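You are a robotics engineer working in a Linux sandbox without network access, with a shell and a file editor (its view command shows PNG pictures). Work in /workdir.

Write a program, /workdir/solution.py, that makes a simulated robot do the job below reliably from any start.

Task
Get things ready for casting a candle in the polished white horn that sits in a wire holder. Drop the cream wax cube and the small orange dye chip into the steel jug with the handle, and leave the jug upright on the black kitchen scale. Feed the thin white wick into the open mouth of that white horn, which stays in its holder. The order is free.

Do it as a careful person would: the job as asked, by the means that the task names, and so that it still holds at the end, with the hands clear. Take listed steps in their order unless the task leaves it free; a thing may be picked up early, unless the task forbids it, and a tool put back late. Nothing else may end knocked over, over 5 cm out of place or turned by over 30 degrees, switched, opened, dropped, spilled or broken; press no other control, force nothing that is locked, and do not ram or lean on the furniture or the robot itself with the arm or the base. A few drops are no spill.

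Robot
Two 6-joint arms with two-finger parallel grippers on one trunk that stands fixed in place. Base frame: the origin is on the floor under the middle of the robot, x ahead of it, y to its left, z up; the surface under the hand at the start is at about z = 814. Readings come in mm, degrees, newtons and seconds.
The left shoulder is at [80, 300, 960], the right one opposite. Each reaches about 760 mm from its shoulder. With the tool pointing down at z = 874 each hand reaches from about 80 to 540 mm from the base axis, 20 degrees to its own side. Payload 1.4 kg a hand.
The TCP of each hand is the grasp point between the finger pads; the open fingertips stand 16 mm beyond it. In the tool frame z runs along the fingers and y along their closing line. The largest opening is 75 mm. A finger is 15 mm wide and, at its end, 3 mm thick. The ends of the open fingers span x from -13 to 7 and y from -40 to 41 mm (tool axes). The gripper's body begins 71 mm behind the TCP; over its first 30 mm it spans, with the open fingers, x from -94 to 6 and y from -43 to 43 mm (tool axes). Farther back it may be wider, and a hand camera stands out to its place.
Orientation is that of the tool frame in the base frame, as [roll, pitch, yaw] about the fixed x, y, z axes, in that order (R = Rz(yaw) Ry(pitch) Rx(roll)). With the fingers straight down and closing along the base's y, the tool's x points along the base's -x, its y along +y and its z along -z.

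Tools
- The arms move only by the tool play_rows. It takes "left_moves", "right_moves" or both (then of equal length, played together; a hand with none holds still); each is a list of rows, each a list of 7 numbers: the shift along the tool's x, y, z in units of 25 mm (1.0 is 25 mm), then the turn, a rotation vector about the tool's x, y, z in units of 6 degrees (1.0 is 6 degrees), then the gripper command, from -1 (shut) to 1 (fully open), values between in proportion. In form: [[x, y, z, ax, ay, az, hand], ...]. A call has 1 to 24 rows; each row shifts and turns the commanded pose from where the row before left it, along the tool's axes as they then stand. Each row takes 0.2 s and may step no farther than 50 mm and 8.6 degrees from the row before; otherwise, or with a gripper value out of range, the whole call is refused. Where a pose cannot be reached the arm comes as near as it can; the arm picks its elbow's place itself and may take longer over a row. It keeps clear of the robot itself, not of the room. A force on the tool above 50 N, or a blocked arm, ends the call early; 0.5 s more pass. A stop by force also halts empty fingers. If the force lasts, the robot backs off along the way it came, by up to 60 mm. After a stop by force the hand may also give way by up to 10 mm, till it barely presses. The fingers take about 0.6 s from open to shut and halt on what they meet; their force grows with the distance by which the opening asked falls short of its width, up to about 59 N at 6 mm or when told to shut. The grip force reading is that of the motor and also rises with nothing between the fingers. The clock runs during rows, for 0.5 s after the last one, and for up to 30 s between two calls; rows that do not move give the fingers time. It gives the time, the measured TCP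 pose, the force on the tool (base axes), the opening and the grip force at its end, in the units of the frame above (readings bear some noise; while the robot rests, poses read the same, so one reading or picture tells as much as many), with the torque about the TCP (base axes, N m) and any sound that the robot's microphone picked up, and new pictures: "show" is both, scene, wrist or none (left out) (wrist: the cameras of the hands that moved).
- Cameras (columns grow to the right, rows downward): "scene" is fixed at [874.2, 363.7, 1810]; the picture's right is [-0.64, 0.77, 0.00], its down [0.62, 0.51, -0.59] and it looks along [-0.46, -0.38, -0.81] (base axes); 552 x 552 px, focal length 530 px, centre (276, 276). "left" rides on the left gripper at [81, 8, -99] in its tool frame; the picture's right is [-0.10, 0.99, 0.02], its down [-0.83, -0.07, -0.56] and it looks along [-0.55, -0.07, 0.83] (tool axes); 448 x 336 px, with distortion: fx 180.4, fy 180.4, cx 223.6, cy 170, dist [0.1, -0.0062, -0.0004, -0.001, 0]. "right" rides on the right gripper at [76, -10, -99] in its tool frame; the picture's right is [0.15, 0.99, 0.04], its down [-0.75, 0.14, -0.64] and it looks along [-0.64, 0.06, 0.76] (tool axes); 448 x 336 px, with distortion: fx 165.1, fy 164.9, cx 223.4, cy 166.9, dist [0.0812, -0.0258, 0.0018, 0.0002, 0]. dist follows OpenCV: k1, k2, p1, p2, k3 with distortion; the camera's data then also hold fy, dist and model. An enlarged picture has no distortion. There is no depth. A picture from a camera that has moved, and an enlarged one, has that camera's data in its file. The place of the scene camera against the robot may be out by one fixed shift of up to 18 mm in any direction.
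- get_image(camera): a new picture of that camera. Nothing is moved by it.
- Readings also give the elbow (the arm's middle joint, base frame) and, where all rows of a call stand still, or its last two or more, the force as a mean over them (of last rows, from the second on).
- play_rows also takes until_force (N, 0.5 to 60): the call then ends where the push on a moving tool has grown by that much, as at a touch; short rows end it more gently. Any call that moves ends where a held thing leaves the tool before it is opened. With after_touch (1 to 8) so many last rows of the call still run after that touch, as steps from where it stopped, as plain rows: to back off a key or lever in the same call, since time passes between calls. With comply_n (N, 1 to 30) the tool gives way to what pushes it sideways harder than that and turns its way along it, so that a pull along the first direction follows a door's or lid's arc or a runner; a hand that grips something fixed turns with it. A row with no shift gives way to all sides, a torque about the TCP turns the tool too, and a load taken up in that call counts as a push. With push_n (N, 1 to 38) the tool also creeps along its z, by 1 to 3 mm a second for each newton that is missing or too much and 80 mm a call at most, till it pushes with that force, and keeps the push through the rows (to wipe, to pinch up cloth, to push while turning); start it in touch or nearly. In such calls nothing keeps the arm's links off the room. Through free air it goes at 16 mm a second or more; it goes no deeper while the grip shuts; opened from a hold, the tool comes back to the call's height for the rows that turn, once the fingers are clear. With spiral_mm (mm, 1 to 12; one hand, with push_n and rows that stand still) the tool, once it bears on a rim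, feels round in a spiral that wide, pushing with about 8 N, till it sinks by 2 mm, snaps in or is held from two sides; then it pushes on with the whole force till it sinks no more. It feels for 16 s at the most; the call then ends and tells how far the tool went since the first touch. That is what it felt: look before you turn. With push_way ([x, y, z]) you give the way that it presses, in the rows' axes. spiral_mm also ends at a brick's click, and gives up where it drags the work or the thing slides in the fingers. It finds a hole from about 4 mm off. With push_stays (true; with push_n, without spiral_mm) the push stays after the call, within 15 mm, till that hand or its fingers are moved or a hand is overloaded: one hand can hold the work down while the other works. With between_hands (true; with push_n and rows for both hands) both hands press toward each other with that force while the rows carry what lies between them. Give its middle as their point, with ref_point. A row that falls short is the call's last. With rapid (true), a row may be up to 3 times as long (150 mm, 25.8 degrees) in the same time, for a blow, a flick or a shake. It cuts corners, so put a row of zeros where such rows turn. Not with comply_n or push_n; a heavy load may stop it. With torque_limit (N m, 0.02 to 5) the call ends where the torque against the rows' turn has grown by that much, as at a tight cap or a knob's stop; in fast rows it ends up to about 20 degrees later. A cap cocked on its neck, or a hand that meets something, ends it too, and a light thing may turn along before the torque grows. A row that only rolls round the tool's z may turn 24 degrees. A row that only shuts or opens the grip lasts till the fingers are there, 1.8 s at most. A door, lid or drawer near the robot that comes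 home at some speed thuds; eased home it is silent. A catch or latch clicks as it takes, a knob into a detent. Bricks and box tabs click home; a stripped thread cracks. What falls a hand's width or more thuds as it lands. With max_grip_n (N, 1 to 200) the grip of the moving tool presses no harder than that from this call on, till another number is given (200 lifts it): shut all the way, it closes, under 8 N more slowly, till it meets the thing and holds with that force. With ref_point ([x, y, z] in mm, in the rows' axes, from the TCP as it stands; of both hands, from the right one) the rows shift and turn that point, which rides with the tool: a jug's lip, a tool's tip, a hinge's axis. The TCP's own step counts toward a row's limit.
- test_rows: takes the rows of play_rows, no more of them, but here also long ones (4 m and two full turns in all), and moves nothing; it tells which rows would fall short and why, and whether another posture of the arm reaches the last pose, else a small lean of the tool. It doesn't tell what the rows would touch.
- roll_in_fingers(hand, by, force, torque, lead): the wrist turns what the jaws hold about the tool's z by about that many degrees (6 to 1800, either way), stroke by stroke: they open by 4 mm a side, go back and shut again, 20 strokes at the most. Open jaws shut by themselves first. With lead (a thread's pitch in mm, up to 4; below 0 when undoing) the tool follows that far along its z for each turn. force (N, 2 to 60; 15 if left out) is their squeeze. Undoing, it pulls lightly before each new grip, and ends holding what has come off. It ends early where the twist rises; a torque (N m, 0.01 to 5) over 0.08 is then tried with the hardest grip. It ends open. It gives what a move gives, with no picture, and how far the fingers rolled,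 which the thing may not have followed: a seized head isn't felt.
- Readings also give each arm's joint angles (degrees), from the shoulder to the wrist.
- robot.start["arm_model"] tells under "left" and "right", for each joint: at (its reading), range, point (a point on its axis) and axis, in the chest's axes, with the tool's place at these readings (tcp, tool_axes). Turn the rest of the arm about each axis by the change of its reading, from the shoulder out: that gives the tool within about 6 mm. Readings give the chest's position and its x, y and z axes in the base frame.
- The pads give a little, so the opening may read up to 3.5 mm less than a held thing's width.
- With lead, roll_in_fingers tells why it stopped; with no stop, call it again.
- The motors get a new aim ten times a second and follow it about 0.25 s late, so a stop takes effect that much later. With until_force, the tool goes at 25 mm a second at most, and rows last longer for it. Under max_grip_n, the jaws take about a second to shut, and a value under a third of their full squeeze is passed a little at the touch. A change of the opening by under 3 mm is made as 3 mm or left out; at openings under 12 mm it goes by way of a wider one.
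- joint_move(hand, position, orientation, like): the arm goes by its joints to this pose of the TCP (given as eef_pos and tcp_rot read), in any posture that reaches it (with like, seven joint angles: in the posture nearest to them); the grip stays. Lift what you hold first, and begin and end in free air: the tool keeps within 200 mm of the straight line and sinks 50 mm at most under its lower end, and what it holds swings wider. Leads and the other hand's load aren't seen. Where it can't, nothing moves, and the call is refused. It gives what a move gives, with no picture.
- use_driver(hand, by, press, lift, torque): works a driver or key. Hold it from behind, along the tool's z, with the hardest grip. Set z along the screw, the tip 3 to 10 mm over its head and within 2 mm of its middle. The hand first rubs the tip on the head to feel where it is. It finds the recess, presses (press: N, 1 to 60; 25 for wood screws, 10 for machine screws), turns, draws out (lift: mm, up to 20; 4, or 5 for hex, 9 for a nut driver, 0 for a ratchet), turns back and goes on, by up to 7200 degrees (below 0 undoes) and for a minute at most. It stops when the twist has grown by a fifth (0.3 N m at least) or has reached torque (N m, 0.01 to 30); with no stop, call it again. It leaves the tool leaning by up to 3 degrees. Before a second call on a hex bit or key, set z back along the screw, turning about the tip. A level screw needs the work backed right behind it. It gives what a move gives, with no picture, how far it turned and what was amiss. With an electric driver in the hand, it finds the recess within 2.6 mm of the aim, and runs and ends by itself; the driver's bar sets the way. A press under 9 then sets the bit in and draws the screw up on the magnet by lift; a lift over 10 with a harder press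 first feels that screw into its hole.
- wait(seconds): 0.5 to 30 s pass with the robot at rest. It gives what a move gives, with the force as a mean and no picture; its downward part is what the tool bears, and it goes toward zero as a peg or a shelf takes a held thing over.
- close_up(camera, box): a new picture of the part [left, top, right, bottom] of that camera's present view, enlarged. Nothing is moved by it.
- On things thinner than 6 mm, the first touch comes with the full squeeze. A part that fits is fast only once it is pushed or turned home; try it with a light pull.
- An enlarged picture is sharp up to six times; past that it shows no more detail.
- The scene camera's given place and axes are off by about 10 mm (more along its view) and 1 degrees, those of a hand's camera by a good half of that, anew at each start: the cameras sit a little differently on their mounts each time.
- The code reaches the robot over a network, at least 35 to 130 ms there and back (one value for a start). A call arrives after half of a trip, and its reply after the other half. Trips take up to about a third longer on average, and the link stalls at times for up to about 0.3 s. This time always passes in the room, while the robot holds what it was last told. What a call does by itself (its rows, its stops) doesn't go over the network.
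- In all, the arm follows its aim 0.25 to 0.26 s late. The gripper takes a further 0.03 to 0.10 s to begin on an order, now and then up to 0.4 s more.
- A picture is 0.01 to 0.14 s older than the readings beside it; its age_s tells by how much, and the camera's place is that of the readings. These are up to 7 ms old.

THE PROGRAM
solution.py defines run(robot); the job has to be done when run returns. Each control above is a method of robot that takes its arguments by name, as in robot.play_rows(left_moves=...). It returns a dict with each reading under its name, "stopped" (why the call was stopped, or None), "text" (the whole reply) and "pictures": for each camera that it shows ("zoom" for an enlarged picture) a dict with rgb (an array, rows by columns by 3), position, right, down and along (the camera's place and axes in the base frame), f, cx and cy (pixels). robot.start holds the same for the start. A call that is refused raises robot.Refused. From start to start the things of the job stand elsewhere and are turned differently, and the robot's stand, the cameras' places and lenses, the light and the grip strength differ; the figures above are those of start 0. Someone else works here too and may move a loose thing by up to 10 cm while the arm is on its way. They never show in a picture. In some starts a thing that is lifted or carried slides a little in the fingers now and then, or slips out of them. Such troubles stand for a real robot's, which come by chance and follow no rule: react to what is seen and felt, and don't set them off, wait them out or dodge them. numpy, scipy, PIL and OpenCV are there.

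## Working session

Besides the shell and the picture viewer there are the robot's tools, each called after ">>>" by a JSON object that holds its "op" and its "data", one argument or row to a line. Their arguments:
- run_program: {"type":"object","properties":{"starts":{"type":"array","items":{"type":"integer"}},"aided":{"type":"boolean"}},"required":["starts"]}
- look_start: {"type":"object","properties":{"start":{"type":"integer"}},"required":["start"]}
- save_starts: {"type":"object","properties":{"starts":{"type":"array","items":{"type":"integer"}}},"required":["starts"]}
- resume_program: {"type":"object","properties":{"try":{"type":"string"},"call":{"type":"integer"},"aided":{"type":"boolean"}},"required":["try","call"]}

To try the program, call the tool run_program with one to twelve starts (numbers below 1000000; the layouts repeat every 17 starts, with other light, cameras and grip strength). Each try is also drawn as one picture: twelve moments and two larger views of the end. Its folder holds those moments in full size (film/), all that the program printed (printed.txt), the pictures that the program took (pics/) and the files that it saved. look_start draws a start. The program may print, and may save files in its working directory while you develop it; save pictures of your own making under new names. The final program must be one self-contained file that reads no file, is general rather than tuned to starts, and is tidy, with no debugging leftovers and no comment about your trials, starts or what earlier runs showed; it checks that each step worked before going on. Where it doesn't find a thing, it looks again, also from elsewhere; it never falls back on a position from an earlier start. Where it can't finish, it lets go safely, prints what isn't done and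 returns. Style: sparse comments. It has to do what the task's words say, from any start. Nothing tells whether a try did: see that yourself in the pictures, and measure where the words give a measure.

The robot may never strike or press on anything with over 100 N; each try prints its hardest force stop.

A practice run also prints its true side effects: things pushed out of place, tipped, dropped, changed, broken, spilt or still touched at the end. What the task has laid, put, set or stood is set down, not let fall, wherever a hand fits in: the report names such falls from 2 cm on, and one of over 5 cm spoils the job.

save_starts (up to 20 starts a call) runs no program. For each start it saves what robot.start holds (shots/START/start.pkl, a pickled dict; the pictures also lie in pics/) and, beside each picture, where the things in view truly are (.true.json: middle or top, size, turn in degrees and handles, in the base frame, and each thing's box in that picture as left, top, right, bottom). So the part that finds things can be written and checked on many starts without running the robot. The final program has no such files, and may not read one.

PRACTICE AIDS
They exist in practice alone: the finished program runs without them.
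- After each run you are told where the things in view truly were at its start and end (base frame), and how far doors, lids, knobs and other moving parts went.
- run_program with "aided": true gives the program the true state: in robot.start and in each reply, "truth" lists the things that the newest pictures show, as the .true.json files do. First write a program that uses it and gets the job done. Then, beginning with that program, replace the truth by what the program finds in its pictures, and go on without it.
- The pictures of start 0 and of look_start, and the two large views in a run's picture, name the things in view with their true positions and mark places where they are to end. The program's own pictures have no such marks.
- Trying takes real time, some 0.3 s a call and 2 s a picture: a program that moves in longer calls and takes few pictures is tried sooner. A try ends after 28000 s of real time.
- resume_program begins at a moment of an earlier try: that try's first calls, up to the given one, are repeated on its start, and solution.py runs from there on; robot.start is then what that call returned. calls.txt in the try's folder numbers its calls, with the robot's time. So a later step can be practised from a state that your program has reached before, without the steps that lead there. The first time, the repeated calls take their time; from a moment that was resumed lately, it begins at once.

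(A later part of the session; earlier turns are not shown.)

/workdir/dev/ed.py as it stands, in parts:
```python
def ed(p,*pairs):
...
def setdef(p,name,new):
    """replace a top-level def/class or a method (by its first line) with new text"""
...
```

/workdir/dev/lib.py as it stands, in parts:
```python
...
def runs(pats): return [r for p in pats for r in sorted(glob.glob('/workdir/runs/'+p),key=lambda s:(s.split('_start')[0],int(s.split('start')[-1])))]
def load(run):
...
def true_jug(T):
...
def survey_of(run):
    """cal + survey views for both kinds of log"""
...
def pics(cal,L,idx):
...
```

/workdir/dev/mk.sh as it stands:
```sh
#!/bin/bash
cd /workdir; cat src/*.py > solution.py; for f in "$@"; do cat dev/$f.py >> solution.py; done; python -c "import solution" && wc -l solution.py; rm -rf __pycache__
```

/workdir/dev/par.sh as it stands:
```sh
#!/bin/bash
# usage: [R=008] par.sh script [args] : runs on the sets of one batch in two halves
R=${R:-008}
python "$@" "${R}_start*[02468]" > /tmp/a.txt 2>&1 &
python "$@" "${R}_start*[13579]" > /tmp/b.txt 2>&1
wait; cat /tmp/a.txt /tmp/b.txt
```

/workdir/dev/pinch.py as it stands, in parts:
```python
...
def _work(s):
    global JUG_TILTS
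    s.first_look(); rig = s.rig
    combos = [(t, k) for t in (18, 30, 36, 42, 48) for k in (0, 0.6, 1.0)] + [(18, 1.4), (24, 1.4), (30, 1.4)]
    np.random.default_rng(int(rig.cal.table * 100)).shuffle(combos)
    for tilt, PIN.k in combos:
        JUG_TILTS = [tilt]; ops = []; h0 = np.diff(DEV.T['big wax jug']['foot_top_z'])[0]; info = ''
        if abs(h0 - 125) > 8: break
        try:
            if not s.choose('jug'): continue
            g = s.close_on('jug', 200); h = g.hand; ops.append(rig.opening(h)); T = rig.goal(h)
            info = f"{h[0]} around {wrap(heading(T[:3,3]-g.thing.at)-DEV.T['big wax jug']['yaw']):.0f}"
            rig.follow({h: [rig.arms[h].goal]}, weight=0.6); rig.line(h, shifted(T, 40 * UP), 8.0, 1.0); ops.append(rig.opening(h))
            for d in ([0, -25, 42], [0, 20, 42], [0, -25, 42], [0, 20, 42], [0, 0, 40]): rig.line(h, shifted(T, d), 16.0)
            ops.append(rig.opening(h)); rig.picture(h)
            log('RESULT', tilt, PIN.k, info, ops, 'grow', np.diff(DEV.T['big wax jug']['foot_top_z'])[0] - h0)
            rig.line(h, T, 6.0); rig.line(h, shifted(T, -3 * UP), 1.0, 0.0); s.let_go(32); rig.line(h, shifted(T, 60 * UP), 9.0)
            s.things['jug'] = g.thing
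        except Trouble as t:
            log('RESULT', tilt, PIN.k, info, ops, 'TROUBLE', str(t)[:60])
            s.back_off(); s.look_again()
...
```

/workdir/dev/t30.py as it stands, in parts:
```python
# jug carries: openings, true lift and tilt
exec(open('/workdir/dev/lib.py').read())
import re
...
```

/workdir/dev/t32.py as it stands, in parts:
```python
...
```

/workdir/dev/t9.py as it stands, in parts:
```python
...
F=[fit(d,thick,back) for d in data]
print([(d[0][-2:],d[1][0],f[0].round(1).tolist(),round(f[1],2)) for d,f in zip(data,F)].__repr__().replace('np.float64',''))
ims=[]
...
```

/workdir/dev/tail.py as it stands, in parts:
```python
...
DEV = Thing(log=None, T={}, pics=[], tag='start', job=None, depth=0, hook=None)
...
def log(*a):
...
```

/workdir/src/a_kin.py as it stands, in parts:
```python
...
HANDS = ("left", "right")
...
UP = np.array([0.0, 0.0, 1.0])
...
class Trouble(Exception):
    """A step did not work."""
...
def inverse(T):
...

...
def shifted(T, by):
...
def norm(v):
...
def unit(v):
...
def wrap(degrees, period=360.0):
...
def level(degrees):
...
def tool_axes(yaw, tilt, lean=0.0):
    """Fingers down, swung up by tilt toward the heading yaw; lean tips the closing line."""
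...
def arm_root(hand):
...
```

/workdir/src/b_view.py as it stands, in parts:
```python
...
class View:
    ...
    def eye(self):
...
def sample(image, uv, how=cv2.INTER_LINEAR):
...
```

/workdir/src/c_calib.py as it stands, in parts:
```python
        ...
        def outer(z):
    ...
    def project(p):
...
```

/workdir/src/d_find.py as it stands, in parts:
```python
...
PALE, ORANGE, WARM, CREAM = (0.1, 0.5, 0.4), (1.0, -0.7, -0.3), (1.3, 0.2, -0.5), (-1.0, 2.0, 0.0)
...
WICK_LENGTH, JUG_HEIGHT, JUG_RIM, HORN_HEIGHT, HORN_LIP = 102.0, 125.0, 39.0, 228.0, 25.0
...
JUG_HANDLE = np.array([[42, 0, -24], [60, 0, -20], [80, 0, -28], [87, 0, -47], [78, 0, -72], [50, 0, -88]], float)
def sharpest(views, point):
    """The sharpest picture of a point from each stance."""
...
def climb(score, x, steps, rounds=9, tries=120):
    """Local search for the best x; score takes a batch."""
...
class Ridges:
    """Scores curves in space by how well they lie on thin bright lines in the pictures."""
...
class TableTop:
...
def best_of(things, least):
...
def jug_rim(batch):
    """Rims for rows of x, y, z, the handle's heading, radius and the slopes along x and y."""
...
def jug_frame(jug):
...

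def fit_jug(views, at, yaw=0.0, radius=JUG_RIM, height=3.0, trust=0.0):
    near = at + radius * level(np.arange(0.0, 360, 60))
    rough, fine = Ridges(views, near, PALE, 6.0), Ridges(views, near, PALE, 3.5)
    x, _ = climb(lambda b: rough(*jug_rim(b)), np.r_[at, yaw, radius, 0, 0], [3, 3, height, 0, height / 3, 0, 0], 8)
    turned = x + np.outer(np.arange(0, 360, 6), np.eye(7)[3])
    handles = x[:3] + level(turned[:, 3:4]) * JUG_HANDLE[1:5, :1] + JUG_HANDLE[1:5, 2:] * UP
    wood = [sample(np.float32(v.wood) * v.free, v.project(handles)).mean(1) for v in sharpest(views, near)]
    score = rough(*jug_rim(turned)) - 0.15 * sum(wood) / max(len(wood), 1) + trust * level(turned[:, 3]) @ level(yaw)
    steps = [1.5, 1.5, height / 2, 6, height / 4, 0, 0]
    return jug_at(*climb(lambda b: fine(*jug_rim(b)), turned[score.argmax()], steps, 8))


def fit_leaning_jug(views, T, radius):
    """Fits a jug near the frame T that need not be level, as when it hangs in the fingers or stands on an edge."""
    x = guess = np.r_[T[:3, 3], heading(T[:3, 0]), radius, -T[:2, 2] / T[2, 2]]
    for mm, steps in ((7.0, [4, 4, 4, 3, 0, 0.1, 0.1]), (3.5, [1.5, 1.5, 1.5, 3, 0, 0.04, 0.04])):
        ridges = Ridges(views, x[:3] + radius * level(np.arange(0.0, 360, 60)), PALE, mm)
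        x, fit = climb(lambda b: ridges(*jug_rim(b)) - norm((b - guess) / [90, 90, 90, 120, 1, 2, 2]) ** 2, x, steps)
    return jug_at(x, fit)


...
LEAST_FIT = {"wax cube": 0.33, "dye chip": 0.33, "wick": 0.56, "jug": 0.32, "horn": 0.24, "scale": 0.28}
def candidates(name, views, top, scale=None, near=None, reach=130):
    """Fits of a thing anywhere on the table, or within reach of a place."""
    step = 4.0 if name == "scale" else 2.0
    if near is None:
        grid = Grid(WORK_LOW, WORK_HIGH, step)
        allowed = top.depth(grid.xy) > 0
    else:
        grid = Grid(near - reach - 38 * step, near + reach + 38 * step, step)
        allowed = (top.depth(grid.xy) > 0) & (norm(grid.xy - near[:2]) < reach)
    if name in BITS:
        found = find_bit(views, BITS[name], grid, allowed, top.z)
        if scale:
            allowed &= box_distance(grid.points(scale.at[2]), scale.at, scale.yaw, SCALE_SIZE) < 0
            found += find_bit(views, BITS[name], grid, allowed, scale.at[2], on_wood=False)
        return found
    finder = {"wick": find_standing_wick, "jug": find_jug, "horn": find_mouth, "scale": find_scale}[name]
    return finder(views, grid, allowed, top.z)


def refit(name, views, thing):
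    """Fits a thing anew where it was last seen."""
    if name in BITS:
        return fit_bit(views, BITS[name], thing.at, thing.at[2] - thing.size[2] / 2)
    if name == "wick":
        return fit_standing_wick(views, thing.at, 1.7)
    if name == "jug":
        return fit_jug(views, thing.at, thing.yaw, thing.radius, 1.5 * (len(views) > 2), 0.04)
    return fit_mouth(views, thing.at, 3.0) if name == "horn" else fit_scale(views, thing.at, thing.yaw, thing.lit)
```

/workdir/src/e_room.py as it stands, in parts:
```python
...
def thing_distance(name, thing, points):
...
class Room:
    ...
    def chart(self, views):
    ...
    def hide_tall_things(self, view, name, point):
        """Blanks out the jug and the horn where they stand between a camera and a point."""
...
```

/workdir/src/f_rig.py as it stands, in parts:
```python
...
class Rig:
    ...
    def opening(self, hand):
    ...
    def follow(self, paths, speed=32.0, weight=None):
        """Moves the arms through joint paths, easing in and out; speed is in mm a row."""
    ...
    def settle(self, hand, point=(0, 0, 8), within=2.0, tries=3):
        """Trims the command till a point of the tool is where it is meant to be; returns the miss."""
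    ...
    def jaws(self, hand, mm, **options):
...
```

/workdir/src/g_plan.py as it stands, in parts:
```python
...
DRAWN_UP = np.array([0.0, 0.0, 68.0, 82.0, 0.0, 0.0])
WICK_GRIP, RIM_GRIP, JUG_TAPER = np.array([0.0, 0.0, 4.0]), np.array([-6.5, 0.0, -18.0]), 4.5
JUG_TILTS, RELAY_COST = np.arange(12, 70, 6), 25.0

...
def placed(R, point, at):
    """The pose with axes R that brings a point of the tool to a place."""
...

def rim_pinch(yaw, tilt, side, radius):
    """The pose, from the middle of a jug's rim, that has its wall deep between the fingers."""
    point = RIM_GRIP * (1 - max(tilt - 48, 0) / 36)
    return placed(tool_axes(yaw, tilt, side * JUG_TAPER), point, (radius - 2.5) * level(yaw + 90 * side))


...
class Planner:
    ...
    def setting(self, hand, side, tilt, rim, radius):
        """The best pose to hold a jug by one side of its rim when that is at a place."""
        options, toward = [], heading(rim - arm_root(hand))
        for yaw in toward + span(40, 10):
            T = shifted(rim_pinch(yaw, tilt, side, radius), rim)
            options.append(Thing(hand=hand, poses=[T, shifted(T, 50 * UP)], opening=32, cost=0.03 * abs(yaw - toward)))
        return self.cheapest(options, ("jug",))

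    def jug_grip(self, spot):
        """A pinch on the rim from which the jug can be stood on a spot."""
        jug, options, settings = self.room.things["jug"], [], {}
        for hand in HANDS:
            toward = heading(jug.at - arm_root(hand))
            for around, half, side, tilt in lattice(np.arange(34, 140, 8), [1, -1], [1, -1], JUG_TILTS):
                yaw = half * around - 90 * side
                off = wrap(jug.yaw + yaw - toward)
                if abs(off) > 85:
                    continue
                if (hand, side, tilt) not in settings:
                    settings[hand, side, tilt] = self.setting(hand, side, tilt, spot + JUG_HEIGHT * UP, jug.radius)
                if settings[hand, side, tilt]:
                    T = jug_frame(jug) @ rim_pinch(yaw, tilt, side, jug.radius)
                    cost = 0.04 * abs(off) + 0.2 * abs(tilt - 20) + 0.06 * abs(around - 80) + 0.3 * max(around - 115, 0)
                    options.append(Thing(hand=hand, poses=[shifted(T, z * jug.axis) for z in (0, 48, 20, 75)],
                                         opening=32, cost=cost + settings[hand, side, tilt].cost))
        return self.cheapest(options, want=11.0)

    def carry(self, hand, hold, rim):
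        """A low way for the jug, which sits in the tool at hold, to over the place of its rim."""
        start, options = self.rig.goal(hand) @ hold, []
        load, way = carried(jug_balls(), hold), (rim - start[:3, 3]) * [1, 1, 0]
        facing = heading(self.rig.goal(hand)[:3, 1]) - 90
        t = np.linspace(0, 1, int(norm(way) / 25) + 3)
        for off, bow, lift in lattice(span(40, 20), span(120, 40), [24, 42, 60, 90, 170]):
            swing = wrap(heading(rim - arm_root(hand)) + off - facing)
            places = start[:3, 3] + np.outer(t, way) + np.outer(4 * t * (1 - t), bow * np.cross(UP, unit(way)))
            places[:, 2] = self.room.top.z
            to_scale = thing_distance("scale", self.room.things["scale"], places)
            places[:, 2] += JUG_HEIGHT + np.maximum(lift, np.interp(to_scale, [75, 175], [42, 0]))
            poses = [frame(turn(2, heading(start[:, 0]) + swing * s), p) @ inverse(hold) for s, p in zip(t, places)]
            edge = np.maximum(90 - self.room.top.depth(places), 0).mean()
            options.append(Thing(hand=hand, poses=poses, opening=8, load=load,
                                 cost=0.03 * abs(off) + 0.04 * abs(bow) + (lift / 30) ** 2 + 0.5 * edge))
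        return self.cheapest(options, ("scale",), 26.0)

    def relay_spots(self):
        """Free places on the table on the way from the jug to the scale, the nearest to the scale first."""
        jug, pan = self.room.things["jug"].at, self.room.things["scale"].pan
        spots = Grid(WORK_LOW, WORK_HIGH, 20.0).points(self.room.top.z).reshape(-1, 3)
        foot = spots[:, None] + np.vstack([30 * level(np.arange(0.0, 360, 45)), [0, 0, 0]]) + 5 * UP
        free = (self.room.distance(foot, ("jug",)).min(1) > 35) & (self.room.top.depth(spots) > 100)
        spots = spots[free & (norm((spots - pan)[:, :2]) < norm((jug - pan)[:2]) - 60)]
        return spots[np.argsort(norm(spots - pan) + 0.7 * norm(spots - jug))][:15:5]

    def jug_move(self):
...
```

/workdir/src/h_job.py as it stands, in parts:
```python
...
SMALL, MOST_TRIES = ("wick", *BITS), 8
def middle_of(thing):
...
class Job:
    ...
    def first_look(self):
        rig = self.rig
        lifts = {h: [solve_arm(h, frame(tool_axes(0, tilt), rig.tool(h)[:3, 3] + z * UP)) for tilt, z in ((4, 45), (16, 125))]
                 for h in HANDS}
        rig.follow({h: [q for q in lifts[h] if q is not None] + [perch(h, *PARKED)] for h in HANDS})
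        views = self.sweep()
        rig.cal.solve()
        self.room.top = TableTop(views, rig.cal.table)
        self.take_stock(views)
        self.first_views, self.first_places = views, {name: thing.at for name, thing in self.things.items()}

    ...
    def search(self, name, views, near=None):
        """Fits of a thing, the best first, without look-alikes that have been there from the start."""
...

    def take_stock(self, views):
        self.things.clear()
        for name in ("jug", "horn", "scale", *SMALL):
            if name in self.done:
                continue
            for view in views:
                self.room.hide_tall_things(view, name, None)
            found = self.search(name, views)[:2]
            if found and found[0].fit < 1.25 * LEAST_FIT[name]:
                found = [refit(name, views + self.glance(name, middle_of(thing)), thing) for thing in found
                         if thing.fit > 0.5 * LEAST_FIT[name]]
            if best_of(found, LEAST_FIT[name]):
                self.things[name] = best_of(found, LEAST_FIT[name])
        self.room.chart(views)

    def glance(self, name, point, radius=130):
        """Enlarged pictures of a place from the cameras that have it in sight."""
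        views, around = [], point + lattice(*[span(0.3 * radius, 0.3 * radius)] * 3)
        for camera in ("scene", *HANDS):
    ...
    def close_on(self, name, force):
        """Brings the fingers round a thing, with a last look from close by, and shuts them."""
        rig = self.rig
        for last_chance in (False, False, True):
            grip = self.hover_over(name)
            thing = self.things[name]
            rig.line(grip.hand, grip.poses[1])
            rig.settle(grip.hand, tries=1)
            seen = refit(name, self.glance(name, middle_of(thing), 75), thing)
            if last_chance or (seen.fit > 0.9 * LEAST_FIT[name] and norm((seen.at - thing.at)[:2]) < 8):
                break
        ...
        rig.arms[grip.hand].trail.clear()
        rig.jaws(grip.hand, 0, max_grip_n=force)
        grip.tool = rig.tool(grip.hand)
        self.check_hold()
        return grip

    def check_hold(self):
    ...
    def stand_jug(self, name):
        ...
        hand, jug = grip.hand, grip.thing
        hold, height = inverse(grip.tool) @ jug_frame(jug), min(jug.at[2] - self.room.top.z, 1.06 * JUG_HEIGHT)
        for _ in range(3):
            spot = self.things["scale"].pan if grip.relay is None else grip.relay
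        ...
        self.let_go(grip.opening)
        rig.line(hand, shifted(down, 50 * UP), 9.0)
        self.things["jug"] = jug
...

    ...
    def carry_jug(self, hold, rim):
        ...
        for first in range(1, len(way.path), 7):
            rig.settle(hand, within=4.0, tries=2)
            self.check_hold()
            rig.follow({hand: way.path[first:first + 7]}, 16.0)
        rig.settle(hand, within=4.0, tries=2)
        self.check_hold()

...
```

```bash
cd /workdir && python - <<'E'
import sys; sys.path.insert(0,'/workdir/dev')
from ed import *
ed('dev/pinch.py',"ops = []; h0 = np.diff(DEV.T['big wax jug']['foot_top_z'])[0]; info","ops = []; info","        if abs(h0 - 125) > 8: break\n","        if 'jug' not in s.things: break\n",
"s.first_look(); rig = s.rig","s.first_look(); rig = s.rig; h0 = np.diff(DEV.T['big wax jug']['foot_top_z'])[0]")
E
dev/mk.sh tail pinch
```

```text
2044 solution.py
```

>>> {"op": "run_program", "data": {
  "starts": [20,47,35,51],
  "aided": true
}}

```text
start 20: the program ran to its end; ended at 593 s after 507 calls; force stops 0; side effects: none; picture: runs/020_start20/film.png
truly, at the start (base frame, mm): wax cube middle [456.0, 29.0, 822.0], turned 132.0 degrees; big wax jug middle [485.0, 202.0, 872.0], turned 120.0 degrees; dye chip middle [417.0, -78.0, 814.0], turned -69.0 degrees; kitchen scale pan top [441.0, -218.0, 826.0], turned -113.0 degrees; tabbed wick middle [583.0, -91.0, 860.0], turned -112.0 degrees; polished horn middle [780.0, -58.0, 946.0], turned -20.0 degrees; kitchen scale middle [425.0, -211.0, 818.0], turned -113.0 degrees; kitchen scale tare button middle [330.0, -227.0, 827.0], slid to -0.0 (shut 0.0, open 2.0); slotted wick bar middle [562.0, -315.0, 812.0], turned -116.0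 degrees; funnel middle [484.0, -492.0, 869.0], turned 111.0 degrees; lighter button middle [626.0, -271.0, 832.0], slid to -0.0 (shut 0.0, open 6.0); slotted wick bar middle [591.0, -189.0, 812.0], turned -94.0 degrees; dye tray middle [611.0, 232.0, 813.0], turned -62.0 degrees; lighter safety slide middle [629.0, -245.0, 831.0], slid to -0.0 (shut 0.0, open 6.0); long lighter middle [624.0, -286.0, 819.0], turned -96.0 degrees; cow horn middle [297.0, -593.0, 827.0], turned -110.0 degrees
truly, at the end (base frame, mm): wax cube middle [456.0, 29.0, 822.0], turned 132.0 degrees; big wax jug middle [515.0, 162.0, 872.0], turned 170.0 degrees; dye chip middle [417.0, -78.0, 814.0], turned -69.0 degrees; kitchen scale pan top [441.0, -218.0, 826.0], turned -113.0 degrees; tabbed wick middle [583.0, -91.0, 860.0], turned -112.0 degrees; polished horn middle [780.0, -58.0, 946.0], turned -20.0 degrees; kitchen scale tare button middle [330.0, -227.0, 827.0], slid to -0.0 (shut 0.0, open 2.0); funnel middle [484.0, -492.0, 869.0], turned 111.0 degrees; kitchen scale middle [425.0, -211.0, 818.0], turned -113.0 degrees; cow horn middle [297.0, -593.0, 827.0], turned -110.0 degrees; slotted wick bar middle [562.0, -315.0, 812.0], turned -116.0 degrees; lighter button middle [626.0, -271.0, 832.0], slid to -0.0 (shut 0.0, open 6.0); dye tray middle [611.0, 232.0, 813.0], turned -62.0 degrees; lighter safety slide middle [629.0, -245.0, 831.0], slid to -0.0 (shut 0.0, open 6.0); slotted wick bar middle [591.0, -189.0, 812.0], turned -94.0 degrees; long lighter middle [624.0, -286.0, 819.0], turned -96.0 degrees
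truly, parts that move: kitchen scale tare button slides from 0 (shut) to 2 (open) mm: -0 at the start, -0 to -0 on the way, -0 at the end; lighter button slides from 0 (shut) to 6 (open) mm: -0 at the start, -0 to -0 on the way, -0 at the end; lighter safety slide slides from 0 (shut) to 6 (open) mm: -0 at the start, -0 to -0 on the way, -0 at the end
Not done: the wick is not in the horn; the wax cube is not in the jug; the dye chip is not in the jug; the jug is not on the scale

start 47: the program ran to its end; ended at 558 s after 486 calls; force stops 0; side effects: none; picture: runs/020_start47/film.png
truly, at the start (base frame, mm): wax cube middle [354.0, 30.0, 815.0], turned -164.0 degrees; big wax jug middle [367.0, 205.0, 866.0], turned 152.0 degrees; dye chip middle [424.0, 55.0, 808.0], turned 65.0 degrees; kitchen scale pan top [473.0, -161.0, 820.0], turned -83.0 degrees; tabbed wick middle [568.0, -11.0, 855.0], turned -83.0 degrees; polished horn middle [743.0, 89.0, 941.0], turned 17.0 degrees; kitchen scale tare button middle [381.0, -225.0, 821.0], slid to -0.0 (shut 0.0, open 2.0); funnel middle [443.0, 424.0, 863.0], turned 74.0 degrees; dye tray middle [505.0, 268.0, 807.0], turned -134.0 degrees; kitchen scale middle [456.0, -163.0, 812.0], turned -83.0 degrees; cow horn middle [396.0, -552.0, 821.0], turned -98.0 degrees; slotted wick bar middle [602.0, -229.0, 805.0], turned -101.0 degrees; lighter button middle [646.0, -154.0, 826.0], slid to -0.0 (shut 0.0, open 6.0); slotted wick bar middle [600.0, -89.0, 805.0], turned -81.0 degrees; lighter safety slide middle [644.0, -127.0, 824.0], slid to -0.0 (shut 0.0, open 6.0); long lighter middle [648.0, -169.0, 813.0], turned -84.0 degrees
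truly, at the end (base frame, mm): wax cube middle [354.0, 30.0, 815.0], turned -164.0 degrees; big wax jug middle [515.0, 72.0, 866.0], turned 162.0 degrees; dye chip middle [424.0, 55.0, 808.0], turned 65.0 degrees; kitchen scale pan top [473.0, -161.0, 820.0], turned -83.0 degrees; tabbed wick middle [568.0, -11.0, 855.0], turned -83.0 degrees; polished horn middle [743.0, 89.0, 941.0], turned 17.0 degrees; funnel middle [443.0, 424.0, 863.0], turned 74.0 degrees; kitchen scale tare button middle [381.0, -225.0, 821.0], slid to -0.0 (shut 0.0, open 2.0); cow horn middle [396.0, -552.0, 821.0], turned -98.0 degrees; dye tray middle [505.0, 268.0, 807.0], turned -134.0 degrees; kitchen scale middle [456.0, -163.0, 812.0], turned -83.0 degrees; slotted wick bar middle [602.0, -229.0, 805.0], turned -101.0 degrees; stirring stick middle [495.0, 594.0, 805.0], turned -68.0 degrees; lighter button middle [646.0, -154.0, 826.0], slid to -0.0 (shut 0.0, open 6.0)
truly, parts that move: kitchen scale tare button slides from 0 (shut) to 2 (open) mm: -0 at the start, -0 to -0 on the way, -0 at the end; lighter button slides from 0 (shut) to 6 (open) mm: -0 at the start, -0 to -0 on the way, -0 at the end; lighter safety slide slides from 0 (shut) to 6 (open) mm: -0 at the start, -0 to -0 on the way, -0 at the end
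Not done: the wick is not in the horn; the wax cube is not in the jug; the dye chip is not in the jug; the jug is not on the scale

start 35: the program ran to its end; ended at 512 s after 452 calls; force stops 0; side effects: none; picture: runs/020_start35/film.png
truly, at the start (base frame, mm): wax cube middle [475.0, -39.0, 847.0], turned -13.0 degrees; big wax jug middle [395.0, 144.0, 898.0], turned 136.0 degrees; dye chip middle [514.0, 41.0, 839.0], turned -120.0 degrees; kitchen scale pan top [402.0, -294.0, 852.0], turned -105.0 degrees; tabbed wick middle [541.0, -162.0, 887.0], turned -101.0 degrees; polished horn middle [746.0, -120.0, 975.0], turned -16.0 degrees; kitchen scale middle [385.0, -289.0, 843.0], turned -105.0 degrees; kitchen scale tare button middle [291.0, -320.0, 853.0], slid to -0.0 (shut 0.0, open 2.0); slotted wick bar middle [554.0, -252.0, 837.0], turned 87.0 degrees; slotted wick bar middle [535.0, -404.0, 837.0], turned -67.0 degrees; funnel middle [485.0, 339.0, 895.0], turned -89.0 degrees; lighter button middle [594.0, -294.0, 858.0], slid to -0.0 (shut 0.0, open 6.0); lighter safety slide middle [597.0, -267.0, 856.0], slid to -0.0 (shut 0.0, open 6.0); long lighter middle [592.0, -309.0, 844.0], turned -96.0 degrees; candle snuffer middle [643.0, -352.0, 852.0], turned -96.0 degrees; dye tray middle [565.0, 205.0, 838.0], turned -85.0 degrees
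truly, at the end (base frame, mm): wax cube middle [475.0, -39.0, 847.0], turned -13.0 degrees; big wax jug middle [481.0, 67.0, 898.0], turned 151.0 degrees; dye chip middle [550.0, 28.0, 839.0], turned -115.0 degrees; kitchen scale pan top [402.0, -294.0, 852.0], turned -105.0 degrees; tabbed wick middle [541.0, -162.0, 887.0], turned -101.0 degrees; polished horn middle [746.0, -120.0, 975.0], turned -16.0 degrees; kitchen scale tare button middle [291.0, -320.0, 853.0], slid to -0.0 (shut 0.0, open 2.0); funnel middle [485.0, 339.0, 895.0], turned -89.0 degrees; kitchen scale middle [385.0, -289.0, 843.0], turned -105.0 degrees; oil bottle cap middle [439.0, -577.0, 974.0], turned 146.0 degrees; linseed oil bottle middle [439.0, -577.0, 906.0], turned 146.0 degrees; slotted wick bar middle [535.0, -404.0, 837.0], turned -67.0 degrees; slotted wick bar middle [554.0, -252.0, 837.0], turned 87.0 degrees; lighter button middle [594.0, -294.0, 858.0], slid to -0.0 (shut 0.0, open 6.0); lighter safety slide middle [597.0, -267.0, 856.0], slid to -0.0 (shut 0.0, open 6.0); dye tray middle [565.0, 205.0, 838.0], turned -85.0 degrees
truly, parts that move: kitchen scale tare button slides from 0 (shut) to 2 (open) mm: -0 at the start, -0 to -0 on the way, -0 at the end; lighter button slides from 0 (shut) to 6 (open) mm: -0 at the start, -0 to -0 on the way, -0 at the end; lighter safety slide slides from 0 (shut) to 6 (open) mm: -0 at the start, -0 to -0 on the way, -0 at the end
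Not done: the wick is not in the horn; the wax cube is not in the jug; the dye chip is not in the jug; the jug is not on the scale

start 51: the program ran to its end; ended at 549 s after 452 calls; force stops 0; side effects: none; picture: runs/020_start51/film.png
truly, at the start (base frame, mm): wax cube middle [528.0, -94.0, 827.0], turned 95.0 degrees; big wax jug middle [381.0, 222.0, 877.0], turned 32.0 degrees; dye chip middle [354.0, 27.0, 819.0], turned -167.0 degrees; kitchen scale pan top [498.0, -264.0, 832.0], turned -66.0 degrees; tabbed wick middle [586.0, -122.0, 866.0], turned -102.0 degrees; polished horn middle [755.0, -25.0, 953.0], turned -14.0 degrees; kitchen scale tare button middle [429.0, -352.0, 833.0], slid to -0.0 (shut 0.0, open 2.0); kitchen scale middle [482.0, -271.0, 823.0], turned -66.0 degrees; dye tray middle [527.0, 173.0, 818.0], turned -126.0 degrees; stirring stick middle [565.0, 486.0, 817.0], turned -68.0 degrees; slotted wick bar middle [623.0, -326.0, 817.0], turned -87.0 degrees; slotted wick bar middle [613.0, -207.0, 817.0], turned -82.0 degrees; lighter button middle [661.0, -301.0, 837.0], slid to -0.0 (shut 0.0, open 6.0); lighter safety slide middle [663.0, -274.0, 836.0], slid to -0.0 (shut 0.0, open 6.0); long lighter middle [661.0, -316.0, 824.0], turned -93.0 degrees; wax tray middle [723.0, 156.0, 823.0], turned -91.0 degrees
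truly, at the end (base frame, mm): wax cube middle [528.0, -94.0, 827.0], turned 95.0 degrees; big wax jug middle [422.0, 226.0, 877.0], turned 150.0 degrees; dye chip middle [354.0, 27.0, 819.0], turned -167.0 degrees; kitchen scale pan top [498.0, -264.0, 832.0], turned -66.0 degrees; tabbed wick middle [586.0, -122.0, 866.0], turned -102.0 degrees; polished horn middle [755.0, -25.0, 953.0], turned -14.0 degrees; kitchen scale tare button middle [429.0, -352.0, 833.0], slid to -0.0 (shut 0.0, open 2.0); kitchen scale middle [482.0, -271.0, 823.0], turned -66.0 degrees; dye tray middle [527.0, 173.0, 818.0], turned -126.0 degrees; cow horn middle [401.0, -665.0, 832.0], turned -99.0 degrees; stirring stick middle [565.0, 486.0, 817.0], turned -68.0 degrees; slotted wick bar middle [623.0, -326.0, 817.0], turned -87.0 degrees; lighter button middle [661.0, -301.0, 837.0], slid to -0.0 (shut 0.0, open 6.0); slotted wick bar middle [613.0, -207.0, 817.0], turned -82.0 degrees; lighter safety slide middle [663.0, -274.0, 836.0], slid to -0.0 (shut 0.0, open 6.0); long lighter middle [661.0, -316.0, 824.0], turned -93.0 degrees
truly, parts that move: kitchen scale tare button slides from 0 (shut) to 2 (open) mm: -0 at the start, -0 to -0 on the way, -0 at the end; lighter button slides from 0 (shut) to 6 (open) mm: -0 at the start, -0 to -0 on the way, -0 at the end; lighter safety slide slides from 0 (shut) to 6 (open) mm: -0 at the start, -0 to -0 on the way, -0 at the end; right hot plate heat dial turns from 210 (shut) to 0 (open) degrees: 210 at the start, 210 to 210 on the way, 210 at the end
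Not done: the wick is not in the horn; the wax cube is not in the jug; the dye chip is not in the jug; the jug is not on the scale
```

```bash
cd /workdir; cat > /tmp/r.py <<'E'
import re,glob,sys,collections
D=collections.defaultdict(list)
for f in sorted(glob.glob(f'/workdir/runs/{sys.argv[1]}_*/log.txt')):
    for m in re.finditer(r'RESULT (\d+) (\S+) (.*?)\[(.*?)\] (\w+) (\S+)',open(f).read()):
        o=[float(x) for x in m[4].split(',')] if m[4] else [0]
        D[int(m[1]),float(m[2])].append(f"{f.split('start')[1][:2]}:{o[0]}{'' if o[-1]==o[0] else '>'+str(o[-1])} {'g'+m[6][:-2] if m[5]=='grow' else 'LOST' if m[4] else 'nogrip'}".ljust(17))
for k in sorted(D): print(k,*D[k])
E
python /tmp/r.py 020
```

```text
(18, 0.0) 20:5.4 g0         35:5.7 g2        
(18, 0.6) 20:5.4>5.1 g5     35:5.7 g7         47:5.8 g8         51:5.7 g7        
(18, 1.0) 20:6.3>6.0 g7     35:6.0 g6         47:5.8>5.1 g10   
(18, 1.4) 20:6.6 g7        
(24, 1.4) 20:6.9 g5         35:5.2>4.9 g10    47:7.0>6.7 g6     51:7.2>6.8 g8    
(30, 0.0) 20:5.1 g1         35:4.9 g1         47:5.4 g3         51:4.9 g3        
(30, 0.6) 20:5.7>5.4 g1     35:6.0>5.7 g1     47:5.4 g6         51:6.1 LOST      
(30, 1.0) 20:6.0 g4         35:7.0>6.8 g3     47:6.4 g8         51:6.1 g4        
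(30, 1.4) 20:6.6 g4         35:7.0 g3         47:7.0 g6        
(36, 0.0) 20:5.1 g4         35:5.5 g3         47:5.4 g1         51:5.3>4.9 g7    
(36, 0.6) 20:6.3 g2         35:6.0 g1         47:6.4 g1         51:6.1 g2        
(36, 1.0) 20:6.6 LOST       35:7.0 g1         47:7.0>6.7 g7     51:6.8>6.1 g11   
(42, 0.0) 20:5.4 g1         35:6.0 g3         47:6.4>5.4 g13    51:0 nogrip      
(42, 0.6) 20:6.6 g2         35:6.8>5.7 g20    47:7.0>6.7 g7     51:6.8 LOST      
(42, 1.0) 20:7.5>6.3 g17    35:7.5>7.0 g13    47:8.3>7.4 g9     51:8.0>7.2 g11   
(48, 0.0) 20:6.0 g3         35:7.0>6.2 g6     47:7.7>5.1 g31    51:8.0 g1        
(48, 0.6) 20:7.2>6.9 g6     35:7.3>7.0 g4     47:7.4>5.4 g32    51:7.6 g3        
(48, 1.0) 20:9.3 g2         35:9.9>7.0 g22    47:9.0 LOST       51:10.3>9.1 g2   
```

```bash
cd /workdir
grep -h -B3 -A9 'left the tool' runs/020_start{20,51}/log.txt | grep -v 'cands\|settle\|travel' | cut -c1-220 | head -40; grep -n -B2 -A2 -i 'left the\|stopped' runs/020_start20/calls.txt | cut -c1-200 | head
```

```text
  40.2  refit jug slr pic 40 [446.2 127.3 933.2] fit 0.65 err [ 0.   0.4 -0.8] dyaw 2
  44.0  jaws 0 -> 6.6 54.2 call 49
  45.0  !! call 51 ['stopped in row 8 (left hand): the held thing left the tool; the commanded pose is now the measured one']
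  47.6  RESULT 36 1.0 l around -81 [6.6] TROUBLE stopped in row 8 (left hand): the held thing left the tool; 
  47.6  == back call 51 pic 40
  47.6  Traceback (most recent call last):
  File "solution.py", line 1251, in follow
    self.play(rows)
    ~~~~~~~~~^^^^^^
  File "solution.py", line 1235, in play
    raise Trouble(self.now["stopped"])
<run_path>.Trouble: stopped in row 8 (left hand): the held thing left the tool; the commanded pose is now the measured one

  49.8   jaws 32 -> 32.1 0.1 call 53
  55.6    jaws 75 -> 74.7 0.0 call 56
  55.6  == survey call 56 pic 40
  74.3  refit wick 28 pic 68 [656.2 638.5 809.9] fit 0.10 err [ 73.2 729.5   0.9]
--
 117.8  refit jug slr pic 75 [369.5 214.8 939.1] fit 0.64 err [ 1.5 -1.1 -0.9] dyaw 3
 125.0  jaws 0 -> 6.8 58.6 call 113
 126.1  !! call 115 ['stopped in row 8 (left hand): the held thing left the tool; the commanded pose is now the measured one']
 128.5  RESULT 42 0.6 l around 71 [6.8] TROUBLE stopped in row 8 (left hand): the held thing left the tool; 
 128.5  == back call 115 pic 75
 128.5  Traceback (most recent call last):
  File "solution.py", line 1251, in follow
    self.play(rows)
    ~~~~~~~~~^^^^^^
  File "solution.py", line 1235, in play
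    raise Trouble(self.now["stopped"])
<run_path>.Trouble: stopped in row 8 (left hand): the held thing left the tool; the commanded pose is now the measured one

 130.8   jaws 32 -> 31.9 0.1 call 117
 137.4    jaws 75 -> 74.9 0.1 call 120
 137.4  == survey call 120 pic 75
 156.2  refit wick 28 pic 103 [ 852.  -264.8  813.7] fit -0.02 err [ 266.  -142.8   -1.3]
--
 426.5  refit jug slr pic 171 [406.3 219.4 938.9] fit 0.54 err [-0.3 -1.  -1.1] dyaw -3
 430.5  jaws 0 -> 6.1 58.6 call 361
 431.5  !! call 363 ['stopped in row 8 (left hand): the held thing left the tool; the commanded pose is now the measured one']
 434.0  RESULT 30 0.6 l around -79 [6.1] TROUBLE stopped in row 8 (left hand): the held thing left the tool; 
```

```bash
cd /workdir && grep -h 'jug' runs/014_start67/log.txt | sed -n '/FAULT dropped jug/,$p' | cut -c1-200 | head -12; grep -h 'choose jug\|carry' runs/018_start{20,35}/log.txt | cut -c1-100
```

```text
 246.2   FAULT dropped jug at [ 380.5 -132.2  986.8]
 278.0  cands jug 28 [402.5 -78.3 937.8] fit 0.30 err [ -1.3   6.3 -12.2] dyaw -69 | [ 461.9 -676.2  931. ] fit 0.24 err [  58.1 -591.6  -19. ] dyaw 106
 278.0  refit jug 31 pic 157 [402.7 -77.9 937.4] fit 0.29 err [ -1.1   6.7 -12.6] dyaw -74
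 278.0  refit jug 29 pic 158 [ 461.6 -682.5  932.4] fit 0.20 err [  57.9 -597.9  -17.6] dyaw 108
 278.0  choose jug NONE
 315.1  cands jug 28 [402.9 -81.6 938.1] fit 0.33 err [ -0.9   3.  -11.9] dyaw -27 | [ 575.3 -677.6  920.5] fit 0.19 err [ 171.5 -593.   -29.5] dyaw -60
 315.1  refit jug 31 pic 195 [403.1 -81.8 938.1] fit 0.32 err [ -0.7   2.8 -11.9] dyaw -27
 315.1  refit jug 30 pic 197 [ 570.6 -670.7  923.7] fit 0.14 err [ 166.8 -586.1  -26.3] dyaw -60
 315.1  choose jug right at [433.  -95.5 931.7] t19 off40 o30 room11 cost2
 381.4   refit jug slr pic 224 [402.9 -81.4 936.3] fit 0.29 err [ -0.8   3.2 -13.7] dyaw -8
 381.4   cands jug slr [405.4 -75.7 937.4] fit 0.33 err [  1.7   9.  -12.6] dyaw -94 | [504.4   1.7 948.3] fit 0.13 err [100.6  86.3  -1.7] dyaw -6
 388.2  choose jug right at [387.2 -42.8 931.1] t19 off-12 o30 room12 cost1
  21.4  choose jug left at [526.7 205.5 920.7] t54 off-30 o32 room6 cost15
  21.4   choose jug left at [526.7 205.5 920.7] t54 off-30 o32 room6 cost15
  34.9   choose jug left at [526.4 204.5 919.7] t54 off-30 o32 room6 cost15
  42.1   carry left at [526.4 204.5 980.9] t54 off-30 o8 room36 cost4
  19.9  choose jug right at [371.4 126.2 948.8] t54 off54 o32 room6 cost16
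  19.9   choose jug right at [371.4 126.2 948.8] t54 off54 o32 room6 cost16
  36.3   choose jug right at [409.8 171.1 946.4] t48 off-38 o32 room6 cost16
  49.8   carry right at [409.5 171.1 966.7] t47 off-38 o8 room40 cost3
```

```bash
cd /workdir && python - <<'E'
import sys; sys.path.insert(0,'/workdir/dev')
from ed import *
setdef('src/d_find.py','fit_leaning_jug','')
setdef('src/d_find.py','jug_at','')
setdef('src/d_find.py','fit_jug','''
def fit_jug(views, at, yaw=0.0, radius=JUG_RIM, height=3.0, trust=0.0):
    """Fits the rim level or, if that is clearly worse, leaning, as when the jug stands on an edge."""
    near = at + radius * level(np.arange(0.0, 360, 60))
    rough, fine, fits = Ridges(views, near, PALE, 6.0), Ridges(views, near, PALE, 3.5), []
    for lean in (0.0, 0.16):
        steps = np.array([3, 3, height, 0, height / 3, lean, lean])
        x, _ = climb(lambda b: rough(*jug_rim(b)), np.r_[at, yaw, radius, 0, 0], steps, 8)
        turned = x + np.outer(np.arange(0, 360, 6), np.eye(7)[3])
        handles = x[:3] + level(turned[:, 3:4]) * JUG_HANDLE[1:5, :1] + JUG_HANDLE[1:5, 2:] * UP
        wood = [sample(np.float32(v.wood) * v.free, v.project(handles)).mean(1) for v in sharpest(views, near)]
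        score = rough(*jug_rim(turned)) - 0.15 * np.mean(wood or [0], 0) + trust * level(turned[:, 3]) @ level(yaw)
        x, fit = climb(lambda b: fine(*jug_rim(b)), turned[score.argmax()], steps / 2 + 6 * np.eye(7)[3], 8)
        fits.append(Thing(at=x[:3], yaw=wrap(x[3]), radius=x[4], axis=unit(np.r_[-x[5:], 1]), fit=fit - 0.7 * lean))
    return best_of(fits, -np.inf)
''')
setdef('src/g_plan.py','rim_pinch','''
def rim_pinch(yaw, tilt, side, radius):
    """The pose, from the middle of a jug's rim, that has its wall between the fingers."""
    return placed(tool_axes(yaw, tilt, side * JUG_TAPER), RIM_GRIP, radius * level(yaw + 90 * side) - 12 * UP)
''')
ed('src/g_plan.py','np.array([-6.5, 0.0, -18.0])','np.array([0.0, 0.0, 6.0])',
'JUG_TILTS, RELAY_COST = np.arange(12, 70, 6), 25.0','RELAY_COST = 13.0','JUG_TILTS):','np.arange(12, 70, 6)):',
'shifted(T, 50 * UP)], opening=32,','shifted(T, 45 * UP)], opening=30,',
'''                    cost = 0.04 * abs(off) + 0.2 * abs(tilt - 20) + 0.06 * abs(around - 80) + 0.3 * max(around - 115, 0)
''','''                    cost = (0.04 * abs(off) + np.interp(tilt, [12, 24, 36, 66], [2, 0, 2, 38])
                            + np.interp(around, [34, 80, 112, 138], [3, 0, 2, 10]))
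''','(0, 48, 20, 75)','(0, 40, 20, 70)','opening=32, cost=cost +','opening=30, cost=cost +',
'[24, 42, 60, 90, 170]','[42, 60, 90, 170]',
'''            places[:, 2] = self.room.top.z
            to_scale = thing_distance("scale", self.room.things["scale"], places)
            places[:, 2] += JUG_HEIGHT + np.maximum(lift, np.interp(to_scale, [75, 175], [42, 0]))
''','''            places[:, 2] = self.room.top.z + JUG_HEIGHT + lift
''','(lift / 30) ** 2','0.25 * (lift - 42)',
'''        """Free places on the table on the way from the jug to the scale, the nearest to the scale first."""''',
'''        """Free places on the way from the jug to the scale; those that both hands reach come first."""''',
'''        return spots[np.argsort(norm(spots - pan) + 0.7 * norm(spots - jug))][:15:5]
''','''        reach = np.max([norm((spots - arm_root(hand))[:, :2]) for hand in HANDS], 0)
        return spots[np.argsort(norm(spots - pan) + 0.7 * norm(spots - jug) + 2 * np.maximum(reach, 520))][:15:5]
''')
ed('src/h_job.py','shifted(down, 50 * UP)','shifted(down, 45 * UP)',
'''        rig.jaws(grip.hand, 0, max_grip_n=force)
''','''        grip.shut = rig.jaws(grip.hand, 0, max_grip_n=force)
''',
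'''        hold, height = inverse(grip.tool) @ jug_frame(jug), min(jug.at[2] - self.room.top.z, 1.06 * JUG_HEIGHT)
''','''        hold = inverse(grip.tool) @ jug_frame(jug)
        height = self.first_places.setdefault(name, jug.at)[2] - self.room.top.z
''',
'''            rig.settle(hand, within=4.0, tries=2)
            self.check_hold()
            rig.follow(''','''            rig.settle(hand, within=4.0, tries=2)
            self.check_hold()
            if abs(rig.opening(hand) - self.held.shut) > 0.85 and self.tries["jug"] < MOST_TRIES - 2:
                raise Trouble("the jug has slid in the fingers")
            rig.follow(''')
E
rm -f runs/*/room2.pkl; R=01[13] dev/par.sh dev/t32.py
cat > /tmp/l.py <<'E'
exec(open('/workdir/dev/lib.py').read())
run=runs(['014_start67'])[0]; cal,V,T=survey_of(run); L=load(run); top=TableTop(V,cal.table)
for idx in (range(126,154),range(164,192),range(221,224)):
    W=pics(cal,L,idx); c,yaw,h=true_jug(W[-1].truth)
    print(c,yaw,[(t.at,round(t.yaw),round(t.fit,2),np.degrees(np.arccos(t.axis[2])).round()) for t in sorted(candidates('jug',W,top),key=lambda t:-t.fit)[:2]])
E
python /tmp/l.py | sed 's/np.float64//g; s/array//g'
```

```text
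011_start20 left t30 off-31 room11.2 cost15 [500.  -40.  810.1] around -70 0.5s
011_start22 left t30 off25 room11.0 cost2 None around 70 0.3s
011_start24 left t24 off-18 room12.3 cost14 [500.  160.  799.6] around -70 0.6s
011_start26 right t42 off7 room7.7 cost15 None around 64 0.2s
013_start34 right t42 off-10 room8.1 cost13 None around -80 0.2s
013_start36 right t42 off24 room7.7 cost16 None around 28 0.3s
013_start44 left t24 off26 room12.3 cost14 [420.  -40.  801.1] around 70 0.6s
013_start46 left t24 off-27 room12.4 cost16 [460. -20. 808.] around -46 0.5s
013_start48 left t36 off-44 room9.4 cost6 None around -69 0.3s
013_start50 left t24 off-57 room12.2 cost16 [400.   20.  798.5] around -78 0.7s
011_start21 right t30 off34 room11.0 cost3 None around 70 0.3s
011_start23 right t42 off-9 room8.1 cost15 None around -40 0.3s
011_start25 left t24 off-60 room12.3 cost16 [420.    0.  817.6] around -78 0.6s
011_start27 left t24 off27 room12.3 cost14 [420.  -40.  802.7] around 70 0.6s
013_start35 right t36 off23 room9.6 cost9 None around 39 0.2s
013_start41 left t24 off-17 room12.3 cost14 [500.  160.  799.7] around -70 0.6s
013_start43 right t42 off8 room7.7 cost15 None around 64 0.2s
013_start45 left t36 off-32 room9.6 cost6 None around -69 0.3s
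013_start47 right t42 off33 room8.1 cost19 None around 40 0.3s
013_start49 left t42 off-22 room7.9 cost16 None around -68 0.3s
[403.8 -84.6 950. ] -68.0 [(([404.6, -75.4, 929.6]), -67, 0.53, (12.0)), (([925.3, 500.9, 905.4]), -140, 0.49, (21.0))]
[403.8 -84.6 950. ] -68.0 [(([404.2, -75.9, 929.3]), -69, 0.52, (12.0)), (([ 562. , -691.4,  929.1]), -9, 0.2, (20.0))]
[403.8 -84.6 950. ] -68.0 [(([ 653.7, -505.2,  959.5]), -106, 0.37, (14.0)), (([ 661.8, -525. ,  954.6]), -115, 0.37, (14.0))]
```

```bash
cd /workdir && python - <<'E'
import sys; sys.path.insert(0,'/workdir/dev')
from ed import *
setdef('src/d_find.py','fit_jug','''
def fit_jug(views, at, yaw=0.0, radius=JUG_RIM, height=3.0, trust=0.0, leaning=False):
    """Fits the rim with its spout; it may lean where the jug stands on an edge."""
    near = at + radius * level(np.arange(0.0, 360, 60))
    rough, fine = Ridges(views, near, PALE, 6.0), Ridges(views, near, PALE, 3.5)
    steps, yawing = np.array([3, 3, height, 0, height / 3, 0.16 * leaning, 0.16 * leaning]), np.eye(7)[3]
    x, _ = climb(lambda b: rough(*jug_rim(b)), np.r_[at, yaw, radius, 0, 0], steps, 8)
    turned = x + np.outer(np.arange(0, 360, 6), yawing)
    handles = x[:3] + level(turned[:, 3:4]) * JUG_HANDLE[1:5, :1] + JUG_HANDLE[1:5, 2:] * UP
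    wood = [sample(np.float32(v.wood) * v.free, v.project(handles)).mean(1) for v in sharpest(views, near)]
    score = rough(*jug_rim(turned)) - 0.15 * np.mean(wood or [0], 0) + trust * level(turned[:, 3]) @ level(yaw)
    x, fit = climb(lambda b: fine(*jug_rim(b)), turned[score.argmax()], steps / 2 + 6 * yawing, 8)
    return Thing(at=x[:3], yaw=wrap(x[3]), radius=x[4], axis=unit(np.r_[-x[5:], 1]), fit=fit - 0.11 * leaning)
''')
ed('src/d_find.py',
'''    return finder(views, grid, allowed, top.z)
''','''    found = finder(views, grid, allowed, top.z)
    if name == "jug" and scale:
        found += [fit_jug(views, jug.at, leaning=True) for jug in found if 40 < norm((jug.at - scale.at)[:2]) < 190]
    return found
''',
'1.5 * (len(views) > 2), 0.04)','1.5 * (len(views) > 2), 0.04, thing.axis[2] < 1)')
setdef('src/h_job.py','take_stock','''
    def take_stock(self, views):
        for name in set(self.things) - {"scale"}:
            del self.things[name]
        for name in ("jug", "horn", "scale", *SMALL):
            if name in self.done:
                continue
            for view in views:
                self.room.hide_tall_things(view, name, None)
            found = self.search(name, views)[:2]
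            if found and found[0].fit < 1.25 * LEAST_FIT[name]:
                found = [refit(name, views + self.glance(name, middle_of(thing)), thing) for thing in found
                         if thing.fit > 0.5 * LEAST_FIT[name]]
            self.things[name] = best_of(found, LEAST_FIT[name])
            if not self.things[name]:
                del self.things[name]
        self.room.chart(views)
''')
E
dev/mk.sh tail
```

```text
2008 solution.py
```

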